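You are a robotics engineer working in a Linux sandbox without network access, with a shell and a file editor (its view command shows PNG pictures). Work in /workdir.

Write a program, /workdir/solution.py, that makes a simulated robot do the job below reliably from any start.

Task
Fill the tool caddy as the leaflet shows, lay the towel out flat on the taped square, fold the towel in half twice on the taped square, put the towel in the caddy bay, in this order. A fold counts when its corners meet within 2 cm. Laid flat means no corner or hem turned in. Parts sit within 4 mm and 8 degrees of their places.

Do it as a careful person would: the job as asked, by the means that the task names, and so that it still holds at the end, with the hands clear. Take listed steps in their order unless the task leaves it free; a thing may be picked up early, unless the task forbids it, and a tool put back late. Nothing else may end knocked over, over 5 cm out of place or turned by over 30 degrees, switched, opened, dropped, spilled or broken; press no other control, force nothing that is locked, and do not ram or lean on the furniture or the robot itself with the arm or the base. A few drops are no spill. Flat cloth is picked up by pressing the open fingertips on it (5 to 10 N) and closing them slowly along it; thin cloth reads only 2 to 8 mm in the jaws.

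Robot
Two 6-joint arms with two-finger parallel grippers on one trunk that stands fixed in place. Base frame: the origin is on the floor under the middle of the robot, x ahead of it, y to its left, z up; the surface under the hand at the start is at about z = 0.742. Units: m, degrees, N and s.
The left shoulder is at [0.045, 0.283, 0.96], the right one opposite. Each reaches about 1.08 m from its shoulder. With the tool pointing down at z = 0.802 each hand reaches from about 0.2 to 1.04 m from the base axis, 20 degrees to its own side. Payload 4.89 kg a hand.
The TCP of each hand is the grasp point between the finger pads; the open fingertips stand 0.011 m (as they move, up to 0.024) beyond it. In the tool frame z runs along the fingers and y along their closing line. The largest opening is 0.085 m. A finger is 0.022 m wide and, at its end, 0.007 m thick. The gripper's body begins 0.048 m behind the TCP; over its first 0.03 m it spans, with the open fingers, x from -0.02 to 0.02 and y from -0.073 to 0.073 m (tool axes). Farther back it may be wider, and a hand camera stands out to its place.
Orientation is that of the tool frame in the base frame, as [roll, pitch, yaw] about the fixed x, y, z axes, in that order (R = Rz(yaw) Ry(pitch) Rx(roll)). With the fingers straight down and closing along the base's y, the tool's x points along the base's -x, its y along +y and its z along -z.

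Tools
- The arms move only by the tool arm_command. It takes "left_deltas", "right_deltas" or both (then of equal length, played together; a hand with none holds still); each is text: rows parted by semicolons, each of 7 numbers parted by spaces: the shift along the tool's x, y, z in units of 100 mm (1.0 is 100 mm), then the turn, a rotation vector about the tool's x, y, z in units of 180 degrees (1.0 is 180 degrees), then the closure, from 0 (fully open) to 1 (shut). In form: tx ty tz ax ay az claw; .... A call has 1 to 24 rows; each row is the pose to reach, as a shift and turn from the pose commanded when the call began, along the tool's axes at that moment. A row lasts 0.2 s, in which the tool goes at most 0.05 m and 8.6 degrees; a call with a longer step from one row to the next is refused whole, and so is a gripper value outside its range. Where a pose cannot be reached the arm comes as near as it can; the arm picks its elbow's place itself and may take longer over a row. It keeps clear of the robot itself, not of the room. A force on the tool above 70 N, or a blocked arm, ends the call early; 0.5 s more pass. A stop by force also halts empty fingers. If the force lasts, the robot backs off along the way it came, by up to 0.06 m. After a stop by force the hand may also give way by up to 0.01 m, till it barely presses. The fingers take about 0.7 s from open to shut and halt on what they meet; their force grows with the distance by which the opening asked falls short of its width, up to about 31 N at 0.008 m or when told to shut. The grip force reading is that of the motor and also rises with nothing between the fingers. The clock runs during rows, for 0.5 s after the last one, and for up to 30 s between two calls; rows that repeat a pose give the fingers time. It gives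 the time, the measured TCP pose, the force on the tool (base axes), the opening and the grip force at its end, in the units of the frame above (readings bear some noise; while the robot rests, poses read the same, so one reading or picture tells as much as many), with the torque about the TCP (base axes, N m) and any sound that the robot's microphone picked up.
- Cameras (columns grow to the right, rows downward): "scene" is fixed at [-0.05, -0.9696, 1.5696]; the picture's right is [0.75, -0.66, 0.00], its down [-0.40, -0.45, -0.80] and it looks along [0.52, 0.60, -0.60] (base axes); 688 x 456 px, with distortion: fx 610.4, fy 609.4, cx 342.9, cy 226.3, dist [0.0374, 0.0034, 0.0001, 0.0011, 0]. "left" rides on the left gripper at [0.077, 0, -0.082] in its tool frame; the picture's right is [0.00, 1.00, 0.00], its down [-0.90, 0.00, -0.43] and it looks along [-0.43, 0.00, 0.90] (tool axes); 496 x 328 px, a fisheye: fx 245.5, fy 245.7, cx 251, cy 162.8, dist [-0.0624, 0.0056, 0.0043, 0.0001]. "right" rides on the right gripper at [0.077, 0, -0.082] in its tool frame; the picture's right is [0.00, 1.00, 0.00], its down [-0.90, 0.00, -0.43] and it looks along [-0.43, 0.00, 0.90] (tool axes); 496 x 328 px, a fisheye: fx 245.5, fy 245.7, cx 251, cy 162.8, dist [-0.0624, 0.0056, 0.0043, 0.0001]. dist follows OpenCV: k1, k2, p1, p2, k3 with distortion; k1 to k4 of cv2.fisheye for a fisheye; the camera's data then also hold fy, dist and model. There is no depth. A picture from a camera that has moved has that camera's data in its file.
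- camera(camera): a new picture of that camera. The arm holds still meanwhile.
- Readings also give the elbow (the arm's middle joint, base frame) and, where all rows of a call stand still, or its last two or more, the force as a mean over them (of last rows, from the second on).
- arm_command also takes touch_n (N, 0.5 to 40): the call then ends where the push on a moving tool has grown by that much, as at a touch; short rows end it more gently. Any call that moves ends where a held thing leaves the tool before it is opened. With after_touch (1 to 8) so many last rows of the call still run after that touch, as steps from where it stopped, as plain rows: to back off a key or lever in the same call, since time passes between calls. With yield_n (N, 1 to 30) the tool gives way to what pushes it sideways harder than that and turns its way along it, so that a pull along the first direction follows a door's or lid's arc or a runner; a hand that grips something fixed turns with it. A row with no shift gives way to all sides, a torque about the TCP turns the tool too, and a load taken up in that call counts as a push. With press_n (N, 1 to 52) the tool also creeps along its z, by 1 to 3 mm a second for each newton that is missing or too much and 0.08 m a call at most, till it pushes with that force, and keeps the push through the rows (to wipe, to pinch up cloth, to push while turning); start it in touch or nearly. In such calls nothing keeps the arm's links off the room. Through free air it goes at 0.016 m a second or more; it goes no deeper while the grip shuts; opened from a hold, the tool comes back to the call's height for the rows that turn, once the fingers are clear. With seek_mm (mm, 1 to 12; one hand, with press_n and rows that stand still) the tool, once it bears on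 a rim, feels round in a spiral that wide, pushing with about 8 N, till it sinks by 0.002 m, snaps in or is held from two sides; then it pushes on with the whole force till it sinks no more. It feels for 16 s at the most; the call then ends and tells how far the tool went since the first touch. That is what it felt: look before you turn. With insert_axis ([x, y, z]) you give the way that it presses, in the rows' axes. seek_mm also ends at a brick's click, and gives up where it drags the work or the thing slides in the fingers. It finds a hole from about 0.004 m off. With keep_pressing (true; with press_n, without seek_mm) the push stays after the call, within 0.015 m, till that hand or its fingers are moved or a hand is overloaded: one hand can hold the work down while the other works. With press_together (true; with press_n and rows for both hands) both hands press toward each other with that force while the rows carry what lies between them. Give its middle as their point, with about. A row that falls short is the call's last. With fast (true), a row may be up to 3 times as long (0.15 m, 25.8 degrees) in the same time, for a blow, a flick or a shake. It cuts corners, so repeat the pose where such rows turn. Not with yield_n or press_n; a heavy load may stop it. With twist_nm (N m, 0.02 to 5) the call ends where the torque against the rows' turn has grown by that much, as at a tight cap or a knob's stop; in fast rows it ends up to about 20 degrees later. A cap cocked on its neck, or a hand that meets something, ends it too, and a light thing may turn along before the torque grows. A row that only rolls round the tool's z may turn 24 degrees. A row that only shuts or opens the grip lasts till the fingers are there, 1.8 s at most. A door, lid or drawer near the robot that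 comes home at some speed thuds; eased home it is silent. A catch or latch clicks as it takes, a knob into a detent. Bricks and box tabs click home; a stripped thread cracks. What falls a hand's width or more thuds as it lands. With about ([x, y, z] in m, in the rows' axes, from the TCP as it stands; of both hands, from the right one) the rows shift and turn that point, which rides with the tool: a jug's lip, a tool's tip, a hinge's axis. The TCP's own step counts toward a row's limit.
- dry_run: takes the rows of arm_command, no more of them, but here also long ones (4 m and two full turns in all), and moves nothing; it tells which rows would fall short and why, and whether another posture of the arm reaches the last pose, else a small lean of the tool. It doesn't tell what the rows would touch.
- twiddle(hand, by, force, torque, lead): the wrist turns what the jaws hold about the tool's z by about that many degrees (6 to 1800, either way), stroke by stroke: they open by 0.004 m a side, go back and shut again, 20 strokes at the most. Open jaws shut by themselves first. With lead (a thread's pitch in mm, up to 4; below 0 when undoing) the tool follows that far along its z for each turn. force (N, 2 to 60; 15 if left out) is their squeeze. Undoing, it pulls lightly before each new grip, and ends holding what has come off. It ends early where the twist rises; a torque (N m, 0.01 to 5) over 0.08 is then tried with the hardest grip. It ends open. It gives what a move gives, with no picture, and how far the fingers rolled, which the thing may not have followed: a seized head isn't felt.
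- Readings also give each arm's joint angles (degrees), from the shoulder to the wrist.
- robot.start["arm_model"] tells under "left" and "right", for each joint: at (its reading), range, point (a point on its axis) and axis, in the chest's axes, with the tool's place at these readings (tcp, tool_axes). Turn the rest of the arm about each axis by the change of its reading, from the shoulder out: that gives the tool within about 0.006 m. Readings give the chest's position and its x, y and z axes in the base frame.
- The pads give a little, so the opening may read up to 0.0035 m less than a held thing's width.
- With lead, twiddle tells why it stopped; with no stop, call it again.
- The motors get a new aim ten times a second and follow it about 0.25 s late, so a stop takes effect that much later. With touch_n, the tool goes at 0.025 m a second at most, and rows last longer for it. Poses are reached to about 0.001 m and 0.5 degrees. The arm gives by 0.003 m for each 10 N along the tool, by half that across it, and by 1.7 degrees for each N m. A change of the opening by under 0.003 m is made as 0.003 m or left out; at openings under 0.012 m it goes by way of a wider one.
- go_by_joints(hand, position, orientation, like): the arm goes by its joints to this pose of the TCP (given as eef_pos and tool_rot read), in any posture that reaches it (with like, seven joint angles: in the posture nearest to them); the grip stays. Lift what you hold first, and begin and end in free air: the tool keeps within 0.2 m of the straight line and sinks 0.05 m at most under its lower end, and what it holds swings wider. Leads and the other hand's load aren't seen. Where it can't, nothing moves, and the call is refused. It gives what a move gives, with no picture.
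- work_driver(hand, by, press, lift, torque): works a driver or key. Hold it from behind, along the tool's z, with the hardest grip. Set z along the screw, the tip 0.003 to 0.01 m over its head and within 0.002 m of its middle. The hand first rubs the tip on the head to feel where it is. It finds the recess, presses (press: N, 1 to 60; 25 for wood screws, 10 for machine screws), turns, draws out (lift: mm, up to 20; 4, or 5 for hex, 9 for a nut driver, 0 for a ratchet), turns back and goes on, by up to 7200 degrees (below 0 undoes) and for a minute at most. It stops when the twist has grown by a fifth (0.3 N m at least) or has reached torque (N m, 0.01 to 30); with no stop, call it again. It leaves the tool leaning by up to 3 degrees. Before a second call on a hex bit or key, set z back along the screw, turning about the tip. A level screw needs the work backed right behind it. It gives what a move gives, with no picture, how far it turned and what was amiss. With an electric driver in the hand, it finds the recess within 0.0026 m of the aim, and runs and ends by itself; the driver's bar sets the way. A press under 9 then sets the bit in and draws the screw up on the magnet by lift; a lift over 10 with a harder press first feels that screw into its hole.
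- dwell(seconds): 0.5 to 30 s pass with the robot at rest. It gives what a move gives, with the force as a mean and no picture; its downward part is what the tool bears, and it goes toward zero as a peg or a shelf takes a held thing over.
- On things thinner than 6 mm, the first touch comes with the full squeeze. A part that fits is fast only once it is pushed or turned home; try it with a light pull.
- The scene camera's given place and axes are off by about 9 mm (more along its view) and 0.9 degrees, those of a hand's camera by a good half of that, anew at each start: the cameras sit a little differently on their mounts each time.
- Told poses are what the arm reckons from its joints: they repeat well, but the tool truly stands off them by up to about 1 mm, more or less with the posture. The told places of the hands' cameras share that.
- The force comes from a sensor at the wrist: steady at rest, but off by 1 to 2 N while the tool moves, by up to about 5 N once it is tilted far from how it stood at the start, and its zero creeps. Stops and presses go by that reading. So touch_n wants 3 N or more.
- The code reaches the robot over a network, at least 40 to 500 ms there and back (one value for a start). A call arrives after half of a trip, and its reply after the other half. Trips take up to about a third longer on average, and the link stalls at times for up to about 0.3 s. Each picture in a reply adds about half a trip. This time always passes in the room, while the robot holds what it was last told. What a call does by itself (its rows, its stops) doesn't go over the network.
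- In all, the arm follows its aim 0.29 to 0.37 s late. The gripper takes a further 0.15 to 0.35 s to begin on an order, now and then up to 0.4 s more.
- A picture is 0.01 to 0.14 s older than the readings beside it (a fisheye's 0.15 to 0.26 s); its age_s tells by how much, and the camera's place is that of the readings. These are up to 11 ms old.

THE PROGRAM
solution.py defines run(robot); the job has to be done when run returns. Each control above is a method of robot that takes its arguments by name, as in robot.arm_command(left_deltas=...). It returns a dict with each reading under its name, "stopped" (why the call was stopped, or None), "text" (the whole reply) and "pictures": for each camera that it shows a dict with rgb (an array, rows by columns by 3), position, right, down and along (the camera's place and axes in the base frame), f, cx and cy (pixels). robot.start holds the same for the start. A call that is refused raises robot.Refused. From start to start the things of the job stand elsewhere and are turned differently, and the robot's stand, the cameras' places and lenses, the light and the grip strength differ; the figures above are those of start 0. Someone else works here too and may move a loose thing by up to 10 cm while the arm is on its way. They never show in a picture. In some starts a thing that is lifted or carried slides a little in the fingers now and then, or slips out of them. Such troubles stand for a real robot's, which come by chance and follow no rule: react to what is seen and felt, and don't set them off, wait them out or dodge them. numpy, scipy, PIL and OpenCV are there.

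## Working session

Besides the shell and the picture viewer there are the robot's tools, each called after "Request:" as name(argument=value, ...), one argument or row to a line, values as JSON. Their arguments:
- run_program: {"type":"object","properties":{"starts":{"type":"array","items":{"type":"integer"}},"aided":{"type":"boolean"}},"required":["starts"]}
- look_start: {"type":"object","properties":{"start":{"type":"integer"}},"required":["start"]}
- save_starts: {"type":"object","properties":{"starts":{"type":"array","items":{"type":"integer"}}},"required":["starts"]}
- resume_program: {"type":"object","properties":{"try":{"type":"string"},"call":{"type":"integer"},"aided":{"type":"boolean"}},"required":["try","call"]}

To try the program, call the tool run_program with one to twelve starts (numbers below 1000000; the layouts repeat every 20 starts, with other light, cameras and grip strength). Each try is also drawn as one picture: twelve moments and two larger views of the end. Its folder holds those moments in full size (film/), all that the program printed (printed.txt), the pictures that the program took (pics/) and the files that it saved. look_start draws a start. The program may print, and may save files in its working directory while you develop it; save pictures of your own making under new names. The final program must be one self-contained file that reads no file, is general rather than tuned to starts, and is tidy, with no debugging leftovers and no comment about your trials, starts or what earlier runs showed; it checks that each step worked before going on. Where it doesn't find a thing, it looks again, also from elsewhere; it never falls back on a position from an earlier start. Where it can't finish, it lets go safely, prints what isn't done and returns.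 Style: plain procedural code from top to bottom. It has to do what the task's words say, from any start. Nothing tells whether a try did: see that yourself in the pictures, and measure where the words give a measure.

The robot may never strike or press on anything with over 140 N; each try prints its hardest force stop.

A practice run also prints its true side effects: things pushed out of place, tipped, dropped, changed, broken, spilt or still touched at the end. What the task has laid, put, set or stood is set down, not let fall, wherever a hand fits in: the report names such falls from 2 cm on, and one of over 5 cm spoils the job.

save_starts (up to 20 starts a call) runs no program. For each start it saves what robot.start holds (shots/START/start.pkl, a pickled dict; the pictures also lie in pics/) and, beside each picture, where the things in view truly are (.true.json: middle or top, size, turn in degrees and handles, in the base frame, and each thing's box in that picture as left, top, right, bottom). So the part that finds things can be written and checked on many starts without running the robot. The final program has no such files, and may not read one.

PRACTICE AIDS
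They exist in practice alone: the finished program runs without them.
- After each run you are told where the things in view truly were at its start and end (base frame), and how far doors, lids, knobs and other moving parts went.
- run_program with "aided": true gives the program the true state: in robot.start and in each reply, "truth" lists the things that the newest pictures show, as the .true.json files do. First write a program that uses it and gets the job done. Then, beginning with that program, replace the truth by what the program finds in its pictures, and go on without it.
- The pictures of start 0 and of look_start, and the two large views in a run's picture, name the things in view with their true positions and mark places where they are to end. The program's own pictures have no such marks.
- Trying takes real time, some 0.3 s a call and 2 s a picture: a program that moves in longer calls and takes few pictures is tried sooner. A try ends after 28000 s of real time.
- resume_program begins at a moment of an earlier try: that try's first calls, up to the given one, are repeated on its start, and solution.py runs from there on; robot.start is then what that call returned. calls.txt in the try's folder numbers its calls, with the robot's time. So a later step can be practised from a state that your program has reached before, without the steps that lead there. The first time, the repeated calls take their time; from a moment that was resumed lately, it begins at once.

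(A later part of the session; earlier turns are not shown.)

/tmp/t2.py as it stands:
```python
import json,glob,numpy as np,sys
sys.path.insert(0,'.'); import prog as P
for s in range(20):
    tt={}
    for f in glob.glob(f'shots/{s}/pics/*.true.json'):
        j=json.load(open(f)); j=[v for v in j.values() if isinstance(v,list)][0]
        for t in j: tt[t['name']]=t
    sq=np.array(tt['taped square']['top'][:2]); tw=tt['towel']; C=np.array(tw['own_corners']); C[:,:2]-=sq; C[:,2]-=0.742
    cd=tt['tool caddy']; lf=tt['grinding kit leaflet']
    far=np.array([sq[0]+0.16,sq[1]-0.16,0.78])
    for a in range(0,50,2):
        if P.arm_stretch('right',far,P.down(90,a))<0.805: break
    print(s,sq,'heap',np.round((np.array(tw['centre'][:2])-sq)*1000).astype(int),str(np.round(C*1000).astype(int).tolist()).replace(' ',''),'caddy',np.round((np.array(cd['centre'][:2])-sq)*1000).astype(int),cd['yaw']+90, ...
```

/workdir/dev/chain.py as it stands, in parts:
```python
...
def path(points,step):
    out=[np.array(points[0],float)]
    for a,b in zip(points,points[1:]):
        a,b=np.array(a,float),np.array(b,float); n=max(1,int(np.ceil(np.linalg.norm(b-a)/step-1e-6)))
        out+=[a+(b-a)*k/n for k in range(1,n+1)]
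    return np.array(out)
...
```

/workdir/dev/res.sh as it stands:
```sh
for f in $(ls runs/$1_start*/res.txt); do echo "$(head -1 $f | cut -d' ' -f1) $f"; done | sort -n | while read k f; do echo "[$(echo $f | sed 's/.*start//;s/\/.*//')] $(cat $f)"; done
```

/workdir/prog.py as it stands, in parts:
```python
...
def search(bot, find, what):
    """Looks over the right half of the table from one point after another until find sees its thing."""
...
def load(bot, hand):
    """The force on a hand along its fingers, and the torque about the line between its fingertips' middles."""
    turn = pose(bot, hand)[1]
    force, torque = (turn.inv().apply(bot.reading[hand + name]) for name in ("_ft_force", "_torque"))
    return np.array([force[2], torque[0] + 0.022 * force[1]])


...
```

```bash
cd /workdir; sed -n 712,927p prog.py; bash dev/res.sh 052 | cut -c1-400
```

```text
# ---------------------------------------------------------------- seeing the towel

def towel_outline(pic, region, z, caddy=None):
    """The outline, anticlockwise, of the red-checked thing within a region (place, size) at the height z; or None."""
    ground = grid(*region, CELL, z)
    table = cv2.morphologyEx((sample(pic, pic.green + pic.yellow, ground) > 0.5).astype(np.uint8), cv2.MORPH_OPEN, np.ones((5, 5)))
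    if table.any():
        cv2.fillConvexPoly(table, cv2.convexHull(cv2.findNonZero(table)), 1)
    cloth = (sample(pic, pic.cloth * pic.free, ground) > 0.5) & (table > 0)
    if caddy is not None:
        for rim in (TABLE, BLOCK_TOP):
            hiding = pic.position + (ground - pic.position) * (rim - pic.position[2]) / (z - pic.position[2])
            cloth &= ~within(relative(caddy, hiding.reshape(-1, 3)), (CADDY_MIDDLE, 0), np.add(CADDY_SIZE, 0.008)).reshape(cloth.shape)
    count, labels = cv2.connectedComponents(cv2.morphologyEx(cloth.astype(np.uint8), cv2.MORPH_OPEN, np.ones((3, 3))))
    checks = np.bincount(labels.ravel(), sample(pic, pic.red, ground).ravel(), count)[1:] * CELL ** 2
    if count < 2 or checks.max() < 2e-5:
        return None
    rim = max(cv2.findContours((labels == checks.argmax() + 1).astype(np.uint8), cv2.RETR_EXTERNAL, cv2.CHAIN_APPROX_NONE)[0], key=len)
    return resampled(ground[rim[:, 0, 1], rim[:, 0, 0]])


def fit_sides(outline, yaw=0.0):
    """The corners of the four-sided figure that fits an outline, anticlockwise from the near right one as seen along yaw."""
    yaw = nearest(cv2.minAreaRect(outline[:, :2].astype(np.float32))[2], yaw, 90)
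    own = relative((0, 0, yaw), outline)[:, :2]
    own = (own - own.min(axis=0)) / np.ptp(own, axis=0) - 0.5
    lines = []
    for axis, sign in ((0, -1), (1, -1), (0, 1), (1, 1)):
        side = outline[(sign * own[:, axis] > abs(own[:, 1 - axis])) & (abs(own[:, 1 - axis]) < 0.42), :2]
        dx, dy, x, y = cv2.fitLine(side.astype(np.float32), cv2.DIST_L1, 0, 1e-4, 1e-4).ravel()
        lines.append([dy, -dx, dx * y - dy * x])
    corners = np.cross(lines, np.roll(lines, -1, axis=0))
    return np.c_[corners[:, :2] / corners[:, 2:], np.full(4, TABLE)]


def resampled(outline):
    """The outline smoothed, with its points CELL apart."""
    ring = gaussian_filter1d(outline, 1.0, axis=0, mode="wrap")
    ring = np.r_[ring, ring[:1]]
    run = np.r_[0, np.linalg.norm(np.diff(ring, axis=0), axis=1).cumsum()]
    return np.array([np.interp(np.arange(0, run[-1], CELL), run, v) for v in ring.T]).T


def find_corners(outline):
    """The points of an outline that may be the towel's own corners, in the outline's order.

    Each has its tip, its inward bearing, its place on the outline, how much of the tip is missing, and a score.
    """
    before, after = (np.roll(outline, k, axis=0) - outline for k in (16, -16))
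    angles = np.degrees(np.arctan2(np.cross(after, before)[:, 2], np.sum(after * before, axis=1))) % 360
    corners = []
    for i in np.flatnonzero((angles < 150) & (angles == minimum_filter1d(angles, 29, mode="wrap"))):
        arms = [np.take(outline, i + side * np.arange(7, 23), axis=0, mode="wrap") for side in (-1, 1)]
        ways = [unit(arm[8:].mean(axis=0) - arm[:8].mean(axis=0)) for arm in arms]
        bend = sum(np.cross(arm - arm.mean(axis=0), way)[:, 2].std() for arm, way in zip(arms, ways))
        angle = (bearing(ways[0]) - bearing(ways[1])) % 360
        back = np.linalg.lstsq(np.c_[ways[0], -ways[1]], arms[1].mean(axis=0) - arms[0].mean(axis=0), rcond=None)[0]
        blunt = np.linalg.norm(arms[0].mean(axis=0) + back[0] * ways[0] - outline, axis=1).min()
        corners.append(SimpleNamespace(tip=outline[i], inward=bearing(ways[1]) + angle / 2, index=i, blunt=blunt,
                                       score=1 - abs(angle - 88) / 60 - bend / 0.004 - min(blunt, 0.012) / 0.03))
    return corners


def rate_hem(outline, first, second, favoured):
    """The stretch of the outline from one corner to another, with a score for being one free hem that is easy to take."""
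    count = (second.index - first.index) % len(outline)
    hem = np.take(outline, first.index + np.arange(count + 1), axis=0, mode="wrap")[:, :2].astype(np.float32)
    hull = cv2.convexHull(hem)
    notch = max(cv2.pointPolygonTest(hull, tuple(map(float, p)), True) for p in hem[::3])
    line, span = nearest(bearing(second.tip - first.tip), 80), np.linalg.norm(second.tip - first.tip)
    facing = 1 if -10 < line < 170 else -1
    score = first.score + second.score - notch / 0.03 + 0.3 * min(abs(np.sin(np.radians(line))), 0.5) + 0.3 * facing * favoured
    if (min(first.score, second.score) > 0.1 and notch < 0.01 and count * CELL < span + 0.035
            and abs(np.subtract(TOWEL, span)).min() < 0.015):
        score += 0.9 if span < np.mean(TOWEL) else 0.3 if area(outline) < 0.92 * np.prod(TOWEL) else -0.9
    else:
        score += (min(np.sin(np.radians(line)), 0.5) - 0.5 - max(0.23 - count * CELL, count * CELL - 0.30, 0) / 0.06
                  - max(0.17 - span, 0) / 0.02)
    return SimpleNamespace(ends=dict(zip(("right", "left"), (first, second)[::facing])), facing=facing,
                           length=count * CELL, score=score)


def hem_grips(outline, hem):
    """For each hand, the point of the hem near its end, and the bearing of the hem's outside there."""
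    grips = {}
    for hand in HANDS:
        side = SIDES[hand] * hem.facing
        stretch = np.take(outline, hem.ends[hand].index - side * int(INSET / CELL) + np.arange(-12, 13), axis=0, mode="wrap")
        out = bearing(stretch[13:].mean(axis=0) - stretch[:12].mean(axis=0)) - 90
        grips[hand] = SimpleNamespace(point=level(stretch.mean(axis=0), TABLE), out=out, yaw=out - 90 * side, side=side, splay=0)
    return grips


def can_pinch(hand, grip, caddy):
    """Whether a grip is clear of the caddy, the arm reaches it and its wrist turns far enough."""
    spot, opening = pinch_spot(grip, BITE)
    fingers = relative(caddy, spot + np.outer((-0.5, 0.5), opening * heading(grip.out)))
    twist = nearest(grip.yaw, -90 * SIDES[hand]) - bearing(spot - SHOULDERS[hand]) - 10 * SIDES[hand]
    return (abs(twist) < 170 and not within(fingers, (CADDY_MIDDLE, 0), np.add(CADDY_SIZE, 0.024)).any()
            and np.linalg.norm((spot - SHOULDERS[hand])[:2]) > 0.277
            and arm_stretch(hand, *tips(hand, grip.point, grip.yaw, 0.05, True)[:2]) < 0.805)


def find_hem(bot, outline):
    """The best hem that both hands can reach, with their grips. Where they were blocked before is left out."""
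    hems = [rate_hem(outline, *pair, bot.favoured) for pair in permutations(find_corners(outline), 2)]
    for hem in sorted(hems, key=lambda hem: -hem.score):
        hem.grips = hem_grips(outline, hem)
        hem.points = np.array([grip.point for grip in hem.grips.values()])
        if (np.linalg.norm(hem.points[0] - hem.points[1]) > 0.11
                and all(abs(hem.points - points).max() > 0.015 for points in bot.blocked)
                and all(can_pinch(hand, grip, bot.caddy) for hand, grip in hem.grips.items())):
            return hem
    raise Unfinished("no hem of the towel could be reached")


def area(outline):
    return cv2.contourArea(outline[:, :2].astype(np.float32))


def measure(outline, yaw):
    """The outline's corners, its sides along yaw and across it, and how far its hems and its corners fall short."""
    corners, points = fit_sides(outline, yaw), outline[:, :2].astype(np.float32)
    sides = np.linalg.norm(np.roll(corners, -1, axis=0) - corners, axis=1)
    figure = corners[:, :2].astype(np.float32)
    return SimpleNamespace(corners=corners, along=sides[::2], across=sides[1::2],
                           dent=max(abs(cv2.pointPolygonTest(figure, tuple(map(float, p)), True)) for p in points[::2]),
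                           blunt=max(np.linalg.norm((outline - corner)[:, :2], axis=1).min() for corner in corners))


def is_oblong(outline):
    return area(outline) > 0.85 * np.prod(cv2.minAreaRect(outline[:, :2].astype(np.float32))[1])


def lies_flat(bot, outline):
    """Whether the towel lies on the square at its full size, lengthwise, with straight hems and whole corners."""
    if not is_oblong(outline):
        return False
    shape = measure(outline, 0)
    return (area(outline) > max(1.015 - 0.005 * bot.lays, 0.995) * np.prod(TOWEL) and shape.blunt < 0.012
            and shape.dent < 0.009 and shape.along.min() > np.mean(TOWEL)
            and within(relative(bot.square, shape.corners), (0, 0), (SQUARE, SQUARE)).all())


def is_folded(outline, folds):
    """Whether the towel has the size that so many folds give it, with no layer jutting out by 2 cm."""
    if not is_oblong(outline):
        return False
    shape = measure(outline, SPINE)
    excess = np.r_[shape.along - TOWEL[1] / folds, shape.across - TOWEL[0] / 2] - 0.007
    return abs(excess).max() < 0.02 and shape.dent < 0.018


def lies_in_bay(bot):
    """Whether the towel's red checks show in the caddy's bay and nowhere around it."""
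    pic = follow_caddy(bot)
    own = grid((BAY_MIDDLE - 0.03, 0, 0), np.add(BAY_SIZE, (0.06, 0.12)), CELL, BAY_FLOOR + 0.006).reshape(-1, 3)
    red, inside = sample(pic, pic.red * pic.free, placed(bot.caddy, own)), within(own, (BAY_MIDDLE, 0), BAY_SIZE)
    return red[inside].sum() > 10 + 10 * red[~inside].sum()


def still_there(bot, hand, outline, point):
    """Whether a hand's camera sees the towel's edge where the outline has it, around a point."""
    pic = look(bot, hand)
    outward = np.cross(np.roll(outline, -3, axis=0) - np.roll(outline, 3, axis=0), Z) / (6 * CELL)
    near = np.linalg.norm(outline - point, axis=1) < 0.06
    inside, outside = (outline[near] + side * 0.008 * outward[near] for side in (-1, 1))
    free = sample(pic, pic.free, inside) * sample(pic, pic.free, outside) > 0.5
    return np.sum((sample(pic, pic.cloth, inside) > sample(pic, pic.cloth, outside) + 0.4)[free]) > 0.5 * free.sum()


def sight_corner(bot, hand, expected, inward):
    """The place of the towel's corner that lies on the table near expected, as a hand's camera sees it; or None."""
    outline = towel_outline(look(bot, hand), ((*expected[:2], 0), (0.5, 0.5)), TABLE + 0.002)
    corners = [corner for corner in ([] if outline is None else find_corners(outline))
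               if abs(nearest(corner.inward - inward, 0)) < 25 and np.linalg.norm(corner.tip - expected) < 0.06 and corner.score > 0.3]
    return level(max(corners, key=lambda corner: corner.score).tip, TABLE) if corners else None


def park_right(bot):
    """Draws the right hand back toward the robot, then aside."""
    here, turn = pose(bot, "right")
    rest = np.array([0.40, bot.square[1] - 0.58, 1.02])
    if np.linalg.norm(here - rest) > 0.03:
        high = level(here, max(here[2], 0.92))
        back = np.array([min(here[0], max(0.45, bot.square[0] - 0.05)), here[1], high[2]])
        travel(bot, {"right": [(high, leaned("right", high, turn)), (back, down(45)), (rest, down(45), OPEN)]})


def view_towel(bot, middle, height):
    """The towel's outline as seen from above a point, from higher up where the fingers hide some of it; or None."""
    park_right(bot)
    for height in (height, height + 0.08):
        pic = look_from(bot, "left", level(middle, TABLE) + height * (Z - 0.09 * X), 0, -12, OPEN)
        outline = towel_outline(pic, ((*middle[:2], 0), (0.7, 0.7)), TABLE + 0.002, bot.caddy)
        if outline is None or sample(pic, cv2.erode(pic.free, np.ones((5, 5))), outline).min() > 0.5:
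            break
    return outline


def find_towel(bot, expected, height):
    """The towel's outline as seen from straight above it. Looks where it is expected, then all over the square."""
    spots = placed(bot.square, [(0, 0, 0), (-0.12, -0.12, 0), (0.12, 0.12, 0), (0.12, -0.12, 0), (-0.12, 0.12, 0)])
    for middle, first_height in [(expected, height)] + [(spot, 0.46) for spot in spots]:
        outline = view_towel(bot, middle, first_height)
        for _ in range(3):
            if outline is None:
                break
            seen = (outline.min(axis=0) + outline.max(axis=0)) / 2
            if np.linalg.norm((seen - middle)[:2]) < 0.035:
                return outline
            middle, outline = seen, view_towel(bot, seen, max(height, 1.5 * np.sqrt(area(outline))))
    raise Unfinished("the towel was not found")

[416] fast
parts [0,0] [-1,0] [0,0] [0,0] [0,0] t195
lay z[1,1,1,2] open 0.98 top 10 a1.021 hem32 g[24,28] ->fold_first
  ONCE  [-4,3,1] [-9,5,2] top 13 len [179,178] at [-26,-18] ->fold_second g[24,28]
  TWICE [3,5,2] [5,9,9] [-1,1,12] S10/12 ->stow g[48,68]
  BAY   [10,6,6] [10,3,10] [6,-5,12] S11/13 True centre [2,2] t448 g[48] left0 z72
PRINT The caddy is filled, and the towel lies in its bay, folded twice.
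[463] fast
lay z[1,1,1,2] open 0.97 top 10 a1.029 hem32 g[31,27] ->fold_first
  ONCE  [16,22,0] [-1,9,2] top 11 len [161,179] at [29,33] ->fold_second g[27,31] missl missl
  TWICE [22,-16,1] [33,-7,7] [30,3,7] S33/33 ->stow g[51,37]
  BAY   [9,-5,7] [12,-1,11] [8,3,14] S12/13 True centre [-1,-4] t246 g[51] left0 z73
PRINT The caddy is filled, and the towel lies in its bay, folded twice.
[526] fast
lay z[1,1,1,1] open 0.91 top 23 a0.957 hem32 drawn hem32 g[23,29] ->spread
lay z[2,3,1,1] open 0.99 top 14 a1.023 hem01 g[29,23] ->fold_first
  ONCE  [-6,4,-2] [-1,9,3] top 11 len [181,180] at [-28,-31] ->fold_second g[23,32]
  TWICE [4,7,3] [17,5,9] [-10,17,8] S29/29 ->stow g[52,40]
  BAY   [3,0,6] [12,-8,13] [-6,-10,16] S18/18 True centre [-4,-3] t304 g[76] left0 z78
PRINT The caddy is filled, and the towel lies in its bay, folded twice.
[546] fast
parts [0,2] [0,1] [1,2] [0,1] [1,1] t200
lay z[1,1,4,1] open 0.97 top 14 a1.015 hem32 drawn hem32 g[29,44] ->fold_first
  ONCE  [-4,4,1] [-1,7,2] top 16 len [182,179] at [-34,-30] ->fold_second g[29,39]
  TWICE [7,4,2] [9,0,8] [5,2,12] S8/12 ->stow g[47,29]
  BAY   [11,5,5] [4,-4,10] [1,-4,12] S13/15 True centre [1,-3] t486 g[81] left0 z66
PRINT The caddy is filled, and the towel lies in its bay, folded twice.
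[547] fast
lay z[1,1,1,1] open 0.97 top 9 a1.025 hem32 drawn hem32 g[32,36] ->fold_first
  ONCE  [-3,4,1] [-4,4,2] top 10 len [181,178] at [-24,-1] ->fold_second g[29,29]
  TWICE [5,3,2] [8,5,9] [5,8,13] S9/15 ->stow g[44,65]
  BAY   [13,3,6] [17,6,9] [15,7,12] S18/18 True centre [2,-3] t278 g[65] left0 z66
PRINT The caddy is filled, and the towel lies in its bay, folded twice.
[562] fast
lay z[2,14,1,13] open 0.99 top 14 a1.026 hem32 drawn hem32 g[27,24] ->fold_first
  ONCE  [18,16,0] [-1,9,18] top 19 len [161,178] at [30,51] ->fold_second g[32,24] missl missl
  TWICE [18,-17,1] [19,-19,5] [15,-18,13] S27/27 ->stow g[48,80]
  BAY   [24,-11,5] [21,-19,6] [18,-18,13] S28/28 True centre [2,4] t313 g[60] left0 z62
PRINT The caddy is filled, and the towel lies in its bay, folded twice.
[419] slow
lay z[1,1,1,1] open 0.98 top 9 a1.027 hem32 g[29,41] ->fold_first
  ONCE  [-1,6,0] [2,6,1] top 7 len [182,179] at [-25,-35] ->fold_second g[32,29]
  TWICE [6,2,2] [9,-4,9] [3,-1,12] S10/12 ->stow g[55,67]
  TWICE [10,2,1] [12,-7,4] [9,-6,6] S14/14 ->stow g[104] left1 z1
  BAY   [13,6,5] [18,-5,6] [17,-2,9] S18/18 True centre [7,-2] t320 g[55] left0 z69
PRINT The caddy is filled, and the towel lies in its bay, folded twice.
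[460] slow
parts [-1,0] [0,0] [0,1] [0,0] [0,1] t192
lay z[1,1,1,2] open 0.98 top 11 a1.025 hem32 g[24,28] ->fold_first
  ONCE  [1,6,1] [5,8,-1] top 12 len [177,175] at [-20,-35] ->fold_second g[24,41]
  TWICE [7,-1,2] [8,-2,10] [2,6,12] S9/12 ->stow g[41,52]
  BAY   [20,7,5] [18,-41,5] [14,-43,7] S50/50 True centre [-11,9] t415 g[64] left0 z68
PRINT The caddy is filled, and the towel lies in its bay, folded twice.
[480] slow
lay z[1,1,1,1] open 0.96 top 20 a1.008 hem32 g[19,29] ->spread
lay z[2,2,1,9] open 0.98 top 12 a1.025 hem01 g[24,24] ->fold_first
  ONCE  [-3,2,1] [-6,6,5] top 12 len [183,181] at [-23,-31] ->fold_second g[24,29]
  TWICE [3,3,2] [10,-3,8] [7,-2,12] S10/13 ->stow g[36,65]
  TWICE [8,2,1] [17,-6,5] [15,-8,7] S18/18 ->stow g[77] left1 z32
  BAY   [9,21,5] [18,-5,6] [18,-7,7] S30/30 True centre [-1,-6] t338 g[67] left0 z73
PRINT The caddy is filled, and the towel lies in its bay, folded twice.
[527] slow
lay z[1,1,1,3] open 0.99 top 12 a1.042 hem32 drawn hem32 g[28,32] ->spread
lay z[1,1,2,3] open 0.98 top 12 a1.035 hem32 g[28,35] ->fold_first
  ONCE  [-4,5,1] [-2,7,2] top 12 len [180,178] at [-20,-7] ->fold_second g[35,32]
  TWICE [8,4,2] [13,11,5] [10,11,9] S17/17 ->stow g[63,32]
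  TWICE [11,7,1] [20,3,1] [17,-3,6] S20/20 ->stow g[59] left1 z3
  BAY   [13,5,5] [26,4,5] [23,5,7] S26/26 True centre [-3,0] t386 g[73] left0 z70
PRINT The caddy is filled, and the towel lies in its bay, folded twice.
[542] slow
lay z[2,15,2,5] open 0.99 top 15 a1.044 hem32 drawn hem32 g[27,32] ->fold_first
  ONCE  [19,16,0] [-5,12,15] top 16 len [161,179] at [38,32] ->fold_second g[27,40] missl missl
  TWICE [17,-17,1] [21,-15,1] [17,-16,16] S25/27 ->stow g[52,48]
  TWICE [23,-14,1] [26,-15,2] [25,-13,8] S30/30 ->stow g[88] left1 z1
  BAY   [35,-6,5] [35,-8,6] [35,-11,10] S37/37 True centre [5,5] t316 g[60] left0 z66
PRINT The caddy is filled, and the towel lies in its bay, folded twice.
[582] slow
parts [-1,0] [0,0] [0,0] [0,0] [0,0] t161
lay z[2,16,1,16] open 0.98 top 16 a1.042 hem32 drawn hem32 g[28,40] ->spread
lay z[3,3,1,11] open 0.97 top 11 a1.049 hem01 g[24,24] ->fold_first
  ONCE  [-4,3,1] [2,10,10] top 14 len [184,178] at [41,46] ->fold_second g[16,20]
  TWICE [5,5,1] [16,1,1] [6,6,14] S16/17 ->stow g[44,28]
  TWICE [11,6,1] [23,3,1] [16,5,9] S23/23 ->stow g[40] left1 z25
  BAY   [14,7,5] [24,0,5] [24,6,11] S25/25 True centre [7,2] t488 g[48] left0 z67
PRINT The caddy is filled, and the towel lies in its bay, folded twice.
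```

```bash
cd /workdir; cat dev/raw.py; cat dev/o23.py; ls runs/052_start419/ | head -80; cat dev/job4.py
```

```text
import sys,glob,pickle,cv2,numpy as np,os,re
sys.path.insert(0,'/workdir/dev')
# raw.py cols scale 'runglob:regex' ...   (raw pictures side by side) 
cols=int(sys.argv[1]); sc=float(sys.argv[2]); ims=[]
for a in sys.argv[3:]:
    run,rx=a.split(':')
    for dr in sorted(glob.glob('/workdir/runs/'+run),key=lambda s:int(s.split('start')[1])):
        for f in sorted(glob.glob(dr+'/p*.pkl')):
            if not re.search(rx,os.path.basename(f)): continue
            d=pickle.load(open(f,'rb')); im=d['pic']['rgb'][...,::-1].copy()
            if d['cam']=='scene': im=im[40:328+40,60:496+60] if not os.environ.get('CROP') else cv2.resize(im[eval(os.environ['CROP'])],(496,328),interpolation=cv2.INTER_CUBIC)
            im=cv2.resize(im,None,fx=sc,fy=sc,interpolation=cv2.INTER_AREA if sc<1 else cv2.INTER_CUBIC)
            cv2.putText(im,dr.split('start')[1]+' '+os.path.basename(f)[5:-4],(3,14),0,0.5,(0,255,255),1); ims.append(im)
while len(ims)%cols: ims.append(np.zeros_like(ims[0]))
cv2.imwrite('/workdir/v/a.png',np.vstack([np.hstack(ims[i:i+cols]) for i in range(0,len(ims),cols)]))
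import glob,re,sys,numpy as np
from scipy.spatial.transform import Rotation as R
# o23.py runglob : last pinch (stow) of each try: roll(mm):uneven(force) after press and after closing
for f in sorted(glob.glob(f'/workdir/runs/{sys.argv[1]}/log.txt')):
    L=open(f).read().split('\n'); out=[]
    for l in L:
        if "'press_n': 9" in l and ' | r ' not in l:
            m=re.search(r'([lr]) \[([^\]]*)\] F\[([^\]]*)\] T\[([^\]]*)\] R\[([^\]]*)\] gap ([\d.]+)',l)
            rot=R.from_euler('xyz',eval('['+m[5]+']'),degrees=True); F=rot.inv().apply(eval('['+m[3]+']')); T=rot.inv().apply(eval('['+m[4]+']')); s=float(m[6])+0.007
            out.append('%.1f:%+.1f(%.0f) z%.1f gap%.1f'%(1000*rot.apply([0,1,0])[2]*s,(T[0]+0.022*F[1])/(max(-F[2],4)*s/2),-F[2],1000*(eval(m[2])[2]-.742),1000*float(m[6])))
        if '##   BAY' in l or '##   TWICE' in l: out.append(l[5:].split(' centre')[0])
    if len(out)>3: print(f.split('/')[-2][:3],f.split('/')[-2][-3:],' | '.join(out))
calls.txt
film
film.png
log.txt
p001_right_search.pkl
p002_right_calibrate_right.pkl
p003_right_calibrate_right.pkl
p004_right_calibrate_right.pkl
p005_right_calibrate_right.pkl
p006_right_calibrate_right.pkl
p007_right_calibrate_right.pkl
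p008_left_calibrate_left.pkl
p009_left_calibrate_left.pkl
p010_left_calibrate_left.pkl
p011_left_calibrate_left.pkl
p012_left_calibrate_left.pkl
p013_left_look.pkl
p014_left_spyv.pkl
p015_left_look.pkl
p016_left_still_there.pkl
p017_right_still_there.pkl
p018_left_look.pkl
p019_left_still_there.pkl
p020_right_still_there.pkl
p021_left_sight_corner.pkl
p022_right_sight_corner.pkl
p023_left_sight_corner.pkl
p024_right_sight_corner.pkl
p025_left_once.pkl
p026_left_still_there.pkl
p027_right_still_there.pkl
p028_left_twice.pkl
p029_left_follow_caddy.pkl
p030_left_still_there.pkl
p031_left_lifted.pkl
p032_left_twice.pkl
p033_left_follow_caddy.pkl
p034_left_still_there.pkl
p035_left_lifted.pkl
p036_left_bay.pkl
pics
printed.txt
prog_used.py
res.txt
solution.py
import sys; sys.path.insert(0,'/workdir/dev')
from fu import *
NOTE=[]
def notes(): v=list(NOTE); NOTE.clear(); return v
def stack(tag,way,*more):
    K=corners(); xy=int(1000*max(np.linalg.norm((a-b)[:2]) for a in K for b in K))
    res('  %-5s'%tag,*[mm(inframe(K[i]-level(K[1],TABLE),way)) for i in (2,3,0)],'S%d/%d'%(xy,spreadof()),*more,*notes())
def once(tag,*more):
    K=corners(); way=bearing(K[1]-K[0])-90; D['way']=way+90
    res('  %-5s'%tag,mm(inframe(K[2]-K[1],way)),mm(inframe(K[3]-K[0],way)),'top',int(1000*(truth('towel')['top_z']-TABLE)),*more,*notes())
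def spies(pre=True):
    op=P.pinch
    def spyp(bot,G,b,*a): op(bot,G,b,*a); NOTE.append('g'+mm(np.array([gap(bot,h) for h in G])*10))
    P.pinch=spyp
    lf=P.lies_flat
    def spyl(bot,o):
        v=lf(bot,o)
        if truth('towel')['lies_open']>0.45: res('lay',v,state().split(' ',4)[4],*notes())
        return v
    P.lies_flat=spyl
    pt=P.pat
    def spyt(bot,G,*a):
        who=sys._getframe(1).f_code.co_name
        if pre and who!='fold_first':
            peek(bot,'prepat'); stack('pre',D['way'] if who=='fold_second' else nearest(bot.caddy[2],0,90))
        pt(bot,G,*a)
    P.pat=spyt
def parts(bot):
    out=[]
    c=tcaddy()
    for p in PARTS:
        t=next(v for k,v in D['truth'].items() if p.name in k)
        out.append(mm(relative(c,np.array(t['centre']))[:2]-[0,p.hole]))
    res('parts',*out,'t%d'%bot.reading['clock'])
def prepare(bot,fill=True):
    hop(bot,'left',np.array([0.45,0.45,1.05]),down(0))
    if fill: fill_caddy(bot); parts(bot)
    else: calibrate_right(bot)
    hop(bot,'right',np.array([0.40,-0.40,1.05]),down(45)); calibrate_left(bot)
def first(bot,o):
    P.fold_first(bot,o); o=seen(bot,'once',folding_spot(bot),0.35); K=corners(); q=fit_sides(o,30); u=heading(bearing(K[1]-K[0])-90)
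    once('ONCE','len',mm([(K[1]-q[2])@u,(K[0]-q[3])@u]))
    return o if max(np.linalg.norm(K[1]-K[2]),np.linalg.norm(K[0]-K[3]))<0.03 else None
def second(bot,o):
    P.fold_second(bot,o); o=seen(bot,'twice',folding_spot(bot)+0.07*heading(30),0.3); stack('TWICE',D['way'])
    return o if spreadof()<45 else None
def third(bot,o):
    P.stow(bot,o); park_right(bot); bay=placed(bot.caddy,[BAY_MIDDLE,0,TABLE]); D['tag']='bay'; look_from(bot,'left',bay+0.3*Z,0,-12,OPEN)
    stack('BAY',nearest(bot.caddy[2],0,90),'centre',mm(relative(bot.caddy,np.array(truth('towel')['centre']))[:2]-[BAY_MIDDLE,0]),'t%d'%bot.reading['clock'])
def whole(bot,*steps,fill=True):
    spies(); prepare(bot,fill); o=P.lay_flat(bot)
    for step in steps or (first,second,third):
        if o is not None: o=step(bot,o)
def lay_spies():
    fh=P.find_hem
    def spyh(*a):
        h=fh(*a); K=corners(); NOTE.append('hem'+''.join(str(np.linalg.norm(K-c.tip,axis=1).argmin()) for c in h.ends.values())); return h
    P.find_hem=spyh
import t2 as _t2
def corners(): return _t2.corners()[D.get('order',[0,1,2,3])]
def flat(bot,fill=False,pre=False):
    lay_spies(); spies(pre); prepare(bot,fill); o=P.lay_flat(bot)
    K=corners(); q=fit_sides(o); D['order']=[int(np.linalg.norm(K-c,axis=1).argmin()) for c in q[[0,3,2,1]]]
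    if D['order']!=[0,1,2,3]: res('order',D['order'])
    return o
def more_spies():
    ll=P.layer_left_behind
    def spyl(bot,g):
        D['tag']='lifted'; v=ll(bot,g); NOTE.append('left%.2f z%d'%(v,1000*(corners()[1][2]-TABLE))); return v
    P.layer_left_behind=spyl
    pc=P.pat_corners
    def spyc(bot,o):
        pc(bot,o); NOTE.append('patted')
    P.pat_corners=spyc
def flat(bot,fill=False,pre=False):
    lay_spies(); spies(pre); more_spies(); prepare(bot,fill); o=P.lay_flat(bot); res('flat',state().split(' ',4)[4],*notes())
    K=corners(); q=fit_sides(o); D['order']=[int(np.linalg.norm(K-c,axis=1).argmin()) for c in q[[0,3,2,1]]]
    if D['order']!=[0,1,2,3]: res('order',D['order'])
    return o
```

```bash
cd /workdir; python dev/o23.py '052*'; python dev/raw.py 4 0.7 '052*:lifted'
```

```text
052 416 TWICE [3,5,2] [5,9,9] [-1,1,12] S10/12 ->stow g[48,68] | -3.2:-0.2(9) z17.1 gap72.8 | -1.3:-0.5(9) z26.5 gap4.8 | BAY   [10,6,6] [10,3,10] [6,-5,12] S11/13 True
052 419 TWICE [6,2,2] [9,-4,9] [3,-1,12] S10/12 ->stow g[55,67] | -3.1:+0.4(9) z16.3 gap73.9 | -1.7:+0.4(9) z26.1 gap10.4 | TWICE [10,2,1] [12,-7,4] [9,-6,6] S14/14 ->stow g[104] left1 z1 | -3.0:+0.0(9) z13.9 gap80.3 | -1.3:+0.8(9) z26.1 gap5.5 | BAY   [13,6,5] [18,-5,6] [17,-2,9] S18/18 True
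052 460 TWICE [7,-1,2] [8,-2,10] [2,6,12] S9/12 ->stow g[41,52] | -3.3:-0.3(9) z17.6 gap72.8 | -1.5:-0.4(8) z27.1 gap6.4 | BAY   [20,7,5] [18,-41,5] [14,-43,7] S50/50 True
052 463 TWICE [22,-16,1] [33,-7,7] [30,3,7] S33/33 ->stow g[51,37] | -3.5:+0.1(9) z17.1 gap73.1 | -1.3:+0.8(9) z26.9 gap5.1 | BAY   [9,-5,7] [12,-1,11] [8,3,14] S12/13 True
052 480 TWICE [3,3,2] [10,-3,8] [7,-2,12] S10/13 ->stow g[36,65] | -3.4:+0.5(9) z17.5 gap73.2 | -1.6:+2.2(9) z28.1 gap7.7 | TWICE [8,2,1] [17,-6,5] [15,-8,7] S18/18 ->stow g[77] left1 z32 | -3.2:-0.0(10) z15.2 gap79.7 | -1.4:+1.1(8) z27.2 gap6.7 | BAY   [9,21,5] [18,-5,6] [18,-7,7] S30/30 True
052 526 TWICE [4,7,3] [17,5,9] [-10,17,8] S29/29 ->stow g[52,40] | -2.9:-0.0(9) z17.2 gap72.7 | -1.5:+1.8(8) z27.5 gap7.6 | BAY   [3,0,6] [12,-8,13] [-6,-10,16] S18/18 True
052 527 TWICE [8,4,2] [13,11,5] [10,11,9] S17/17 ->stow g[63,32] | -3.2:+0.2(9) z17.4 gap72.8 | -1.4:+1.3(9) z27.1 gap6.3 | TWICE [11,7,1] [20,3,1] [17,-3,6] S20/20 ->stow g[59] left1 z3 | -3.3:+0.1(8) z15.7 gap78.0 | -1.5:+1.0(8) z26.7 gap7.3 | BAY   [13,5,5] [26,4,5] [23,5,7] S26/26 True
052 542 TWICE [17,-17,1] [21,-15,1] [17,-16,16] S25/27 ->stow g[52,48] | -3.2:+0.1(9) z16.4 gap73.2 | -1.7:+3.1(8) z26.0 gap8.8 | TWICE [23,-14,1] [26,-15,2] [25,-13,8] S30/30 ->stow g[88] left1 z1 | -3.3:+0.3(9) z14.1 gap79.6 | -1.4:+1.8(10) z25.9 gap6.0 | BAY   [35,-6,5] [35,-8,6] [35,-11,10] S37/37 True
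052 546 TWICE [7,4,2] [9,0,8] [5,2,12] S8/12 ->stow g[47,29] | -3.4:+0.1(9) z16.8 gap73.3 | -1.6:+0.3(9) z26.5 gap8.1 | BAY   [11,5,5] [4,-4,10] [1,-4,12] S13/15 True
052 547 TWICE [5,3,2] [8,5,9] [5,8,13] S9/15 ->stow g[44,65] | -3.5:-0.2(9) z16.4 gap73.2 | -1.5:-0.0(9) z26.0 gap6.5 | BAY   [13,3,6] [17,6,9] [15,7,12] S18/18 True
052 562 TWICE [18,-17,1] [19,-19,5] [15,-18,13] S27/27 ->stow g[48,80] | -3.7:+0.4(9) z16.7 gap73.6 | -1.5:+2.8(9) z26.3 gap6.0 | BAY   [24,-11,5] [21,-19,6] [18,-18,13] S28/28 True
052 582 TWICE [5,5,1] [16,1,1] [6,6,14] S16/17 ->stow g[44,28] | -3.2:+0.3(8) z16.8 gap72.8 | -1.2:+4.5(9) z26.4 gap4.0 | TWICE [11,6,1] [23,3,1] [16,5,9] S23/23 ->stow g[40] left1 z25 | -3.3:+0.2(9) z14.6 gap78.8 | -1.3:+3.3(9) z26.0 gap4.8 | BAY   [14,7,5] [24,0,5] [24,6,11] S25/25 True
```

View /workdir/v/a.png

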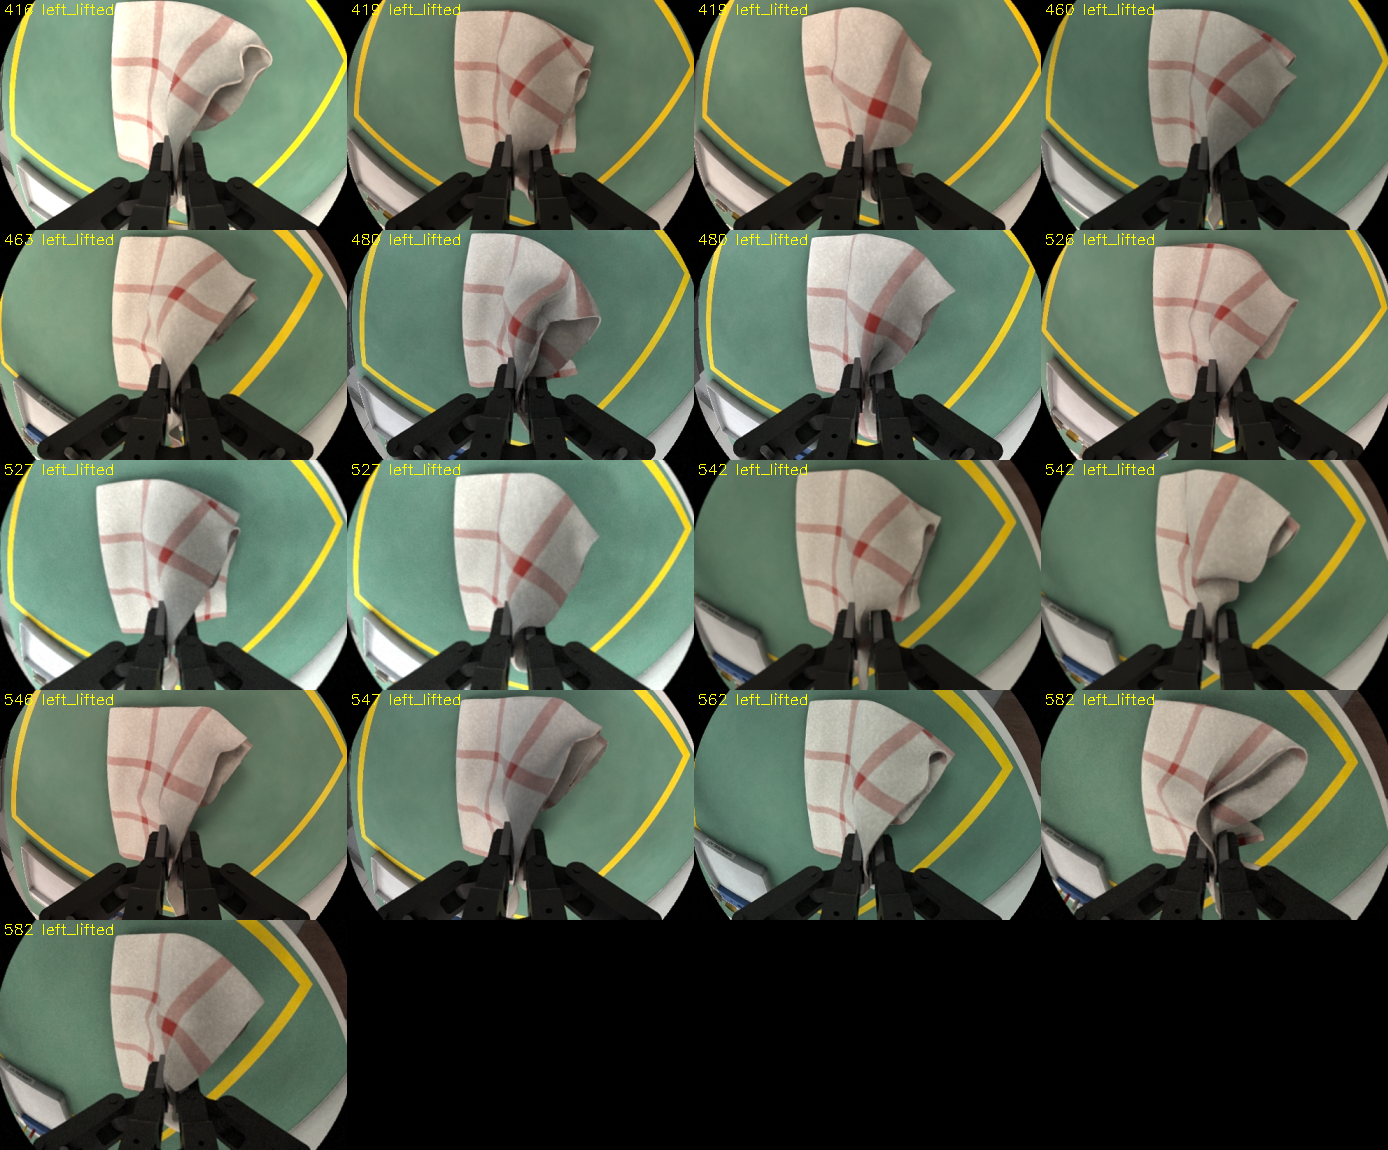

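```bash
cd /workdir; python dev/raw.py 4 0.75 '052_start463:left_sight_corner' '052_start562:left_sight_corner' '052_start542:left_sight_corner' '052_start582:left_sight_corner' '052_start526:twice|bay' '052_start460:twice|bay'
```

```text
(no output)
```

View /workdir/v/a.png

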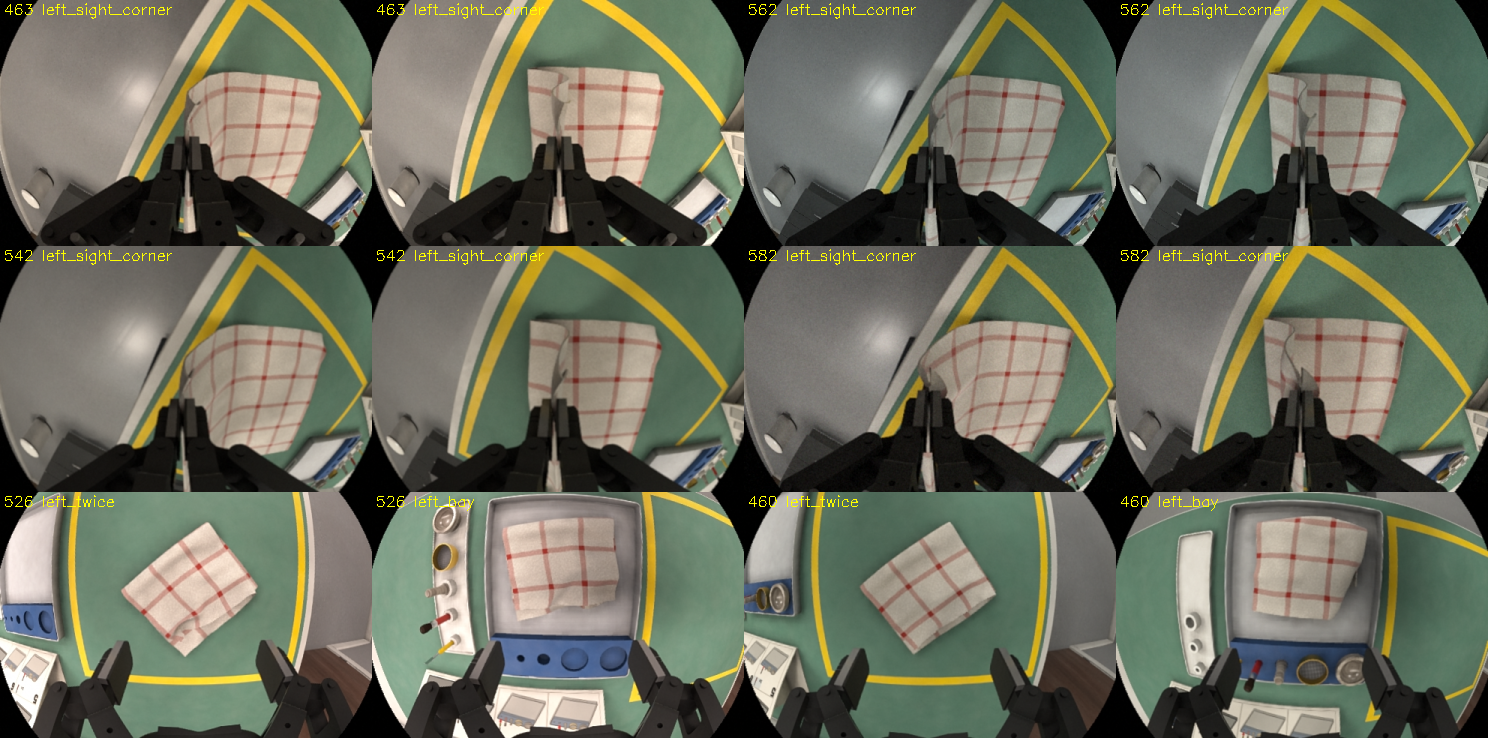

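```bash
cd /workdir; cat > dev/o26.py <<'E'
import glob,re,sys
for f in sorted(glob.glob(f'/workdir/runs/{sys.argv[1]}/log.txt')):
    L=open(f).read().split('\n'); out=[]; on=False
    for l in L:
        if "'press_n': 9" in l and ' | r ' not in l: on=True
        if on:
            m=re.search(r'l \[([^\]]*)\] F\[([^\]]*)\].* gap ([\d.]+)(.*)',l)
            if m:
                g=1000*float(m[3])
                if g<30: out.append('%.1f'%g)
                elif out and out[-1]!='|': out.append('|')
            if out and out[-1]=='|' and "'press_n': 9" not in l: on=False
    print(f.split('/')[-2],' '.join(out))
E
python dev/o26.py '052*'; grep -n "press_n': 9" -A9 runs/052_start460/log.txt | cut -c1-260
```

```text
052_start416 4.8 4.8 4.8 4.8 4.8 4.8 |
052_start419 10.4 9.9 9.9 | 5.5 5.5 5.5 5.5 5.5 5.5 |
052_start460 6.4 4.1 4.1 4.1 4.1 4.1 |
052_start463 5.1 4.8 4.8 4.8 4.8 4.8 |
052_start480 7.7 5.3 5.3 | 6.7 6.5 6.5 6.5 6.5 6.5 |
052_start526 7.6 6.5 6.5 6.5 6.5 6.5 |
052_start527 6.3 4.9 4.6 | 7.3 5.9 5.3 5.3 5.3 |
052_start542 8.8 8.4 8.4 | 6.0 6.0 6.0 6.0 6.0 |
052_start546 8.1 7.3 6.8 6.8 6.8 |
052_start547 6.5 6.1 6.1 6.1 6.1 6.1 |
052_start562 6.0 4.8 4.8 4.8 4.8 4.8 |
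052_start582 4.0 4.0 4.0 | 4.8 4.8 4.8 4.8 4.8 4.8 |
206:204  368.0 1009 pinch              l [0.7493,0.1813,0.7596] F[0.1,0.3,8.6] T[0.07,-0.09,0.02] R[-177.6,-0.1,125.5] gap 0.0728 g3 {'press_n': 9} 
207:205  372.9 1046 pinch              l [0.7247,0.1639,0.7691] F[1.6,0.9,8.3] T[0.07,0.0,-0.01] R[-173.7,-0.2,125.9] gap 0.0064 g22 {'press_n': 9} 
208-207  376.9 1072 carry              l [0.6928,0.142,0.8348] F[-0.2,0.0,-0.9] gap 0.0041 g12  
209-208   pic 46 left lifted
210-209  382.6 1103 carry              l [0.4601,-0.2301,0.9291] F[0.2,0.3,-0.5] gap 0.0041 g12  
211-210  383.5 1106 carry              l [0.4601,-0.23,0.9292] F[0.0,0.2,-0.6] gap 0.0041 g12  
212-211  386.1 1120 carry              l [0.5097,-0.2319,0.8368] F[-0.5,-0.4,-0.1] gap 0.0041 g12  
213-212  388.0 1130 carry              l [0.55,-0.2343,0.7948] F[-0.5,-0.1,-0.2] gap 0.0041 g12  
214-213  389.6 1136 let_go_of_edge     l [0.5702,-0.2351,0.7945] F[-0.6,-0.4,0.5] gap 0.0504 g0  
215-214  390.7 1140 let_go_of_edge     l [0.5702,-0.2352,0.8362] F[-0.1,-0.3,-0.5] gap 0.0504 g0  
216-215  392.7 1142 pat                l [0.5684,-0.2897,0.82] F[-0.2,-0.1,0.0] gap 0.0000 g34  
```

```bash
cd /workdir; cat > dev/o27.py <<'E'
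import sys,glob,pickle,cv2,numpy as np,os,re
cols=int(sys.argv[1]); ims=[]
for a in sys.argv[2:]:
    run,rx=a.split(':')
    for dr in sorted(glob.glob('/workdir/runs/'+run)):
        for f in sorted(glob.glob(dr+'/p*.pkl')):
            if not re.search(rx,os.path.basename(f)): continue
            d=pickle.load(open(f,'rb')); im=d['pic']['rgb'][...,::-1].copy()
            x0,x1,y0,y1=eval(os.environ.get('BOX','205,295,150,310')); s=float(os.environ.get('S',2.5))
            im=cv2.resize(im[y0:y1,x0:x1],None,fx=s,fy=s,interpolation=cv2.INTER_CUBIC)
            im=(255*(im/255.)**0.8).astype(np.uint8)
            cv2.putText(im,dr.split('start')[1]+' '+os.path.basename(f)[1:4],(3,14),0,0.5,(0,255,255),1); ims.append(im)
while len(ims)%cols: ims.append(np.zeros_like(ims[0]))
cv2.imwrite('/workdir/v/a.png',np.vstack([np.hstack(ims[i:i+cols]) for i in range(0,len(ims),cols)]))
E
python dev/o27.py 6 '052*:lifted'; grep -n "def restore" -A25 dev/fu.py; grep -n "" runs/052_start419/calls.txt | sed -n '150,175p' | cut -c1-120; wc -l runs/052_start419/calls.txt
```

```text
35:def restore(robot,tag,runs):
36-    """find the try this was resumed from by the clock"""
37-    for f in sorted(glob.glob('/workdir/runs/%s/p*_left_%s.pkl'%(runs,tag))):
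38-        d=pickle.load(open(f,'rb'))
39-        if np.allclose(d['r']['left_eef_pos'],robot.start.get('left_eef_pos',[9,9,9]),atol=3e-4) or ('left' in robot.start.get('pictures',{}) and np.allclose(d['pic']['position'],robot.start['pictures']['left']['position'],atol=3e-4)): break
40-    else: raise Exception('no source')
41-    bot=begin(robot); bot.reading={**d['r'],**{k:v for k,v in robot.start.items() if k.startswith(('left_','right_'))}}
42-    bot.mount['left']=d['mount']; bot.gain['left']=d['gain']
43-    for t in d['truth']: D['truth'].setdefault(t['name'],t)
44-    for g in sorted(glob.glob(os.path.dirname(f)+'/p*.pkl'))[:4]:
45-        for t in pickle.load(open(g,'rb'))['truth']: D['truth'].setdefault(t['name'],t)
46-    t=truth('taped square'); bot.square=np.r_[(t.get('top') or t['centre'])[:2],0.0]; bot.caddy=tcaddy()
47-    for h in HANDS: bot.opening[h]=0.0 if gap(bot,h)<0.009 else min(OPEN,gap(bot,h))
48-    bot.source=f.split('/')[-2]; return bot
49-def scoop(bot,G,bite,roll=3):
50-    """edge pinch with the outer finger lower"""
51-    P.hover(bot,G,bite); ways={}
52-    for h,g in G.items():
53-        point,op=pinch_spot(g,bite); R=Rotation.from_rotvec(roll*heading(g.out+90),degrees=True)
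54-        ways[h]=[]
55-        for z in (0.03,0.012,0.006,0.004):
56-            p,t,o=tips(h,point+z*Z,g.yaw,op,True,g.splay); ways[h].append((p,R*t,o))
57-    move(bot,ways,hold=3); move(bot,{h:[()] for h in G},rows=4,press_n=PRESS)
58-    shares=[*zip(np.linspace(0.15,0.85,4),np.linspace(op,0.02,5)[1:]),(1.0,0.0)]
59-    move(bot,{h:[(pose(bot,h)[0]-s*(op/2-0.005)*heading(g.out),None,w) for s,w in shares] for h,g in G.items()},hold=6,press_n=PRESS)
60-    return mm(np.array([gap(bot,h) for h in G])*10)
150:150 293.6 s arm_command
151:151 294.8 s arm_command
152:152 296.8 s arm_command
153:153 298.9 s arm_command
154:154 300.9 s arm_command
155:155 302.2 s arm_command
156:156 303.8 s arm_command
157:157 306.1 s arm_command
158:158 308.1 s arm_command
159:159 309.3 s arm_command
160:160 311.0 s arm_command
161:161 313.2 s arm_command
162:162 315.3 s arm_command
163:163 316.5 s arm_command
164:164 320.1 s arm_command
165:165 320.4 s camera
165 runs/052_start419/calls.txt
```

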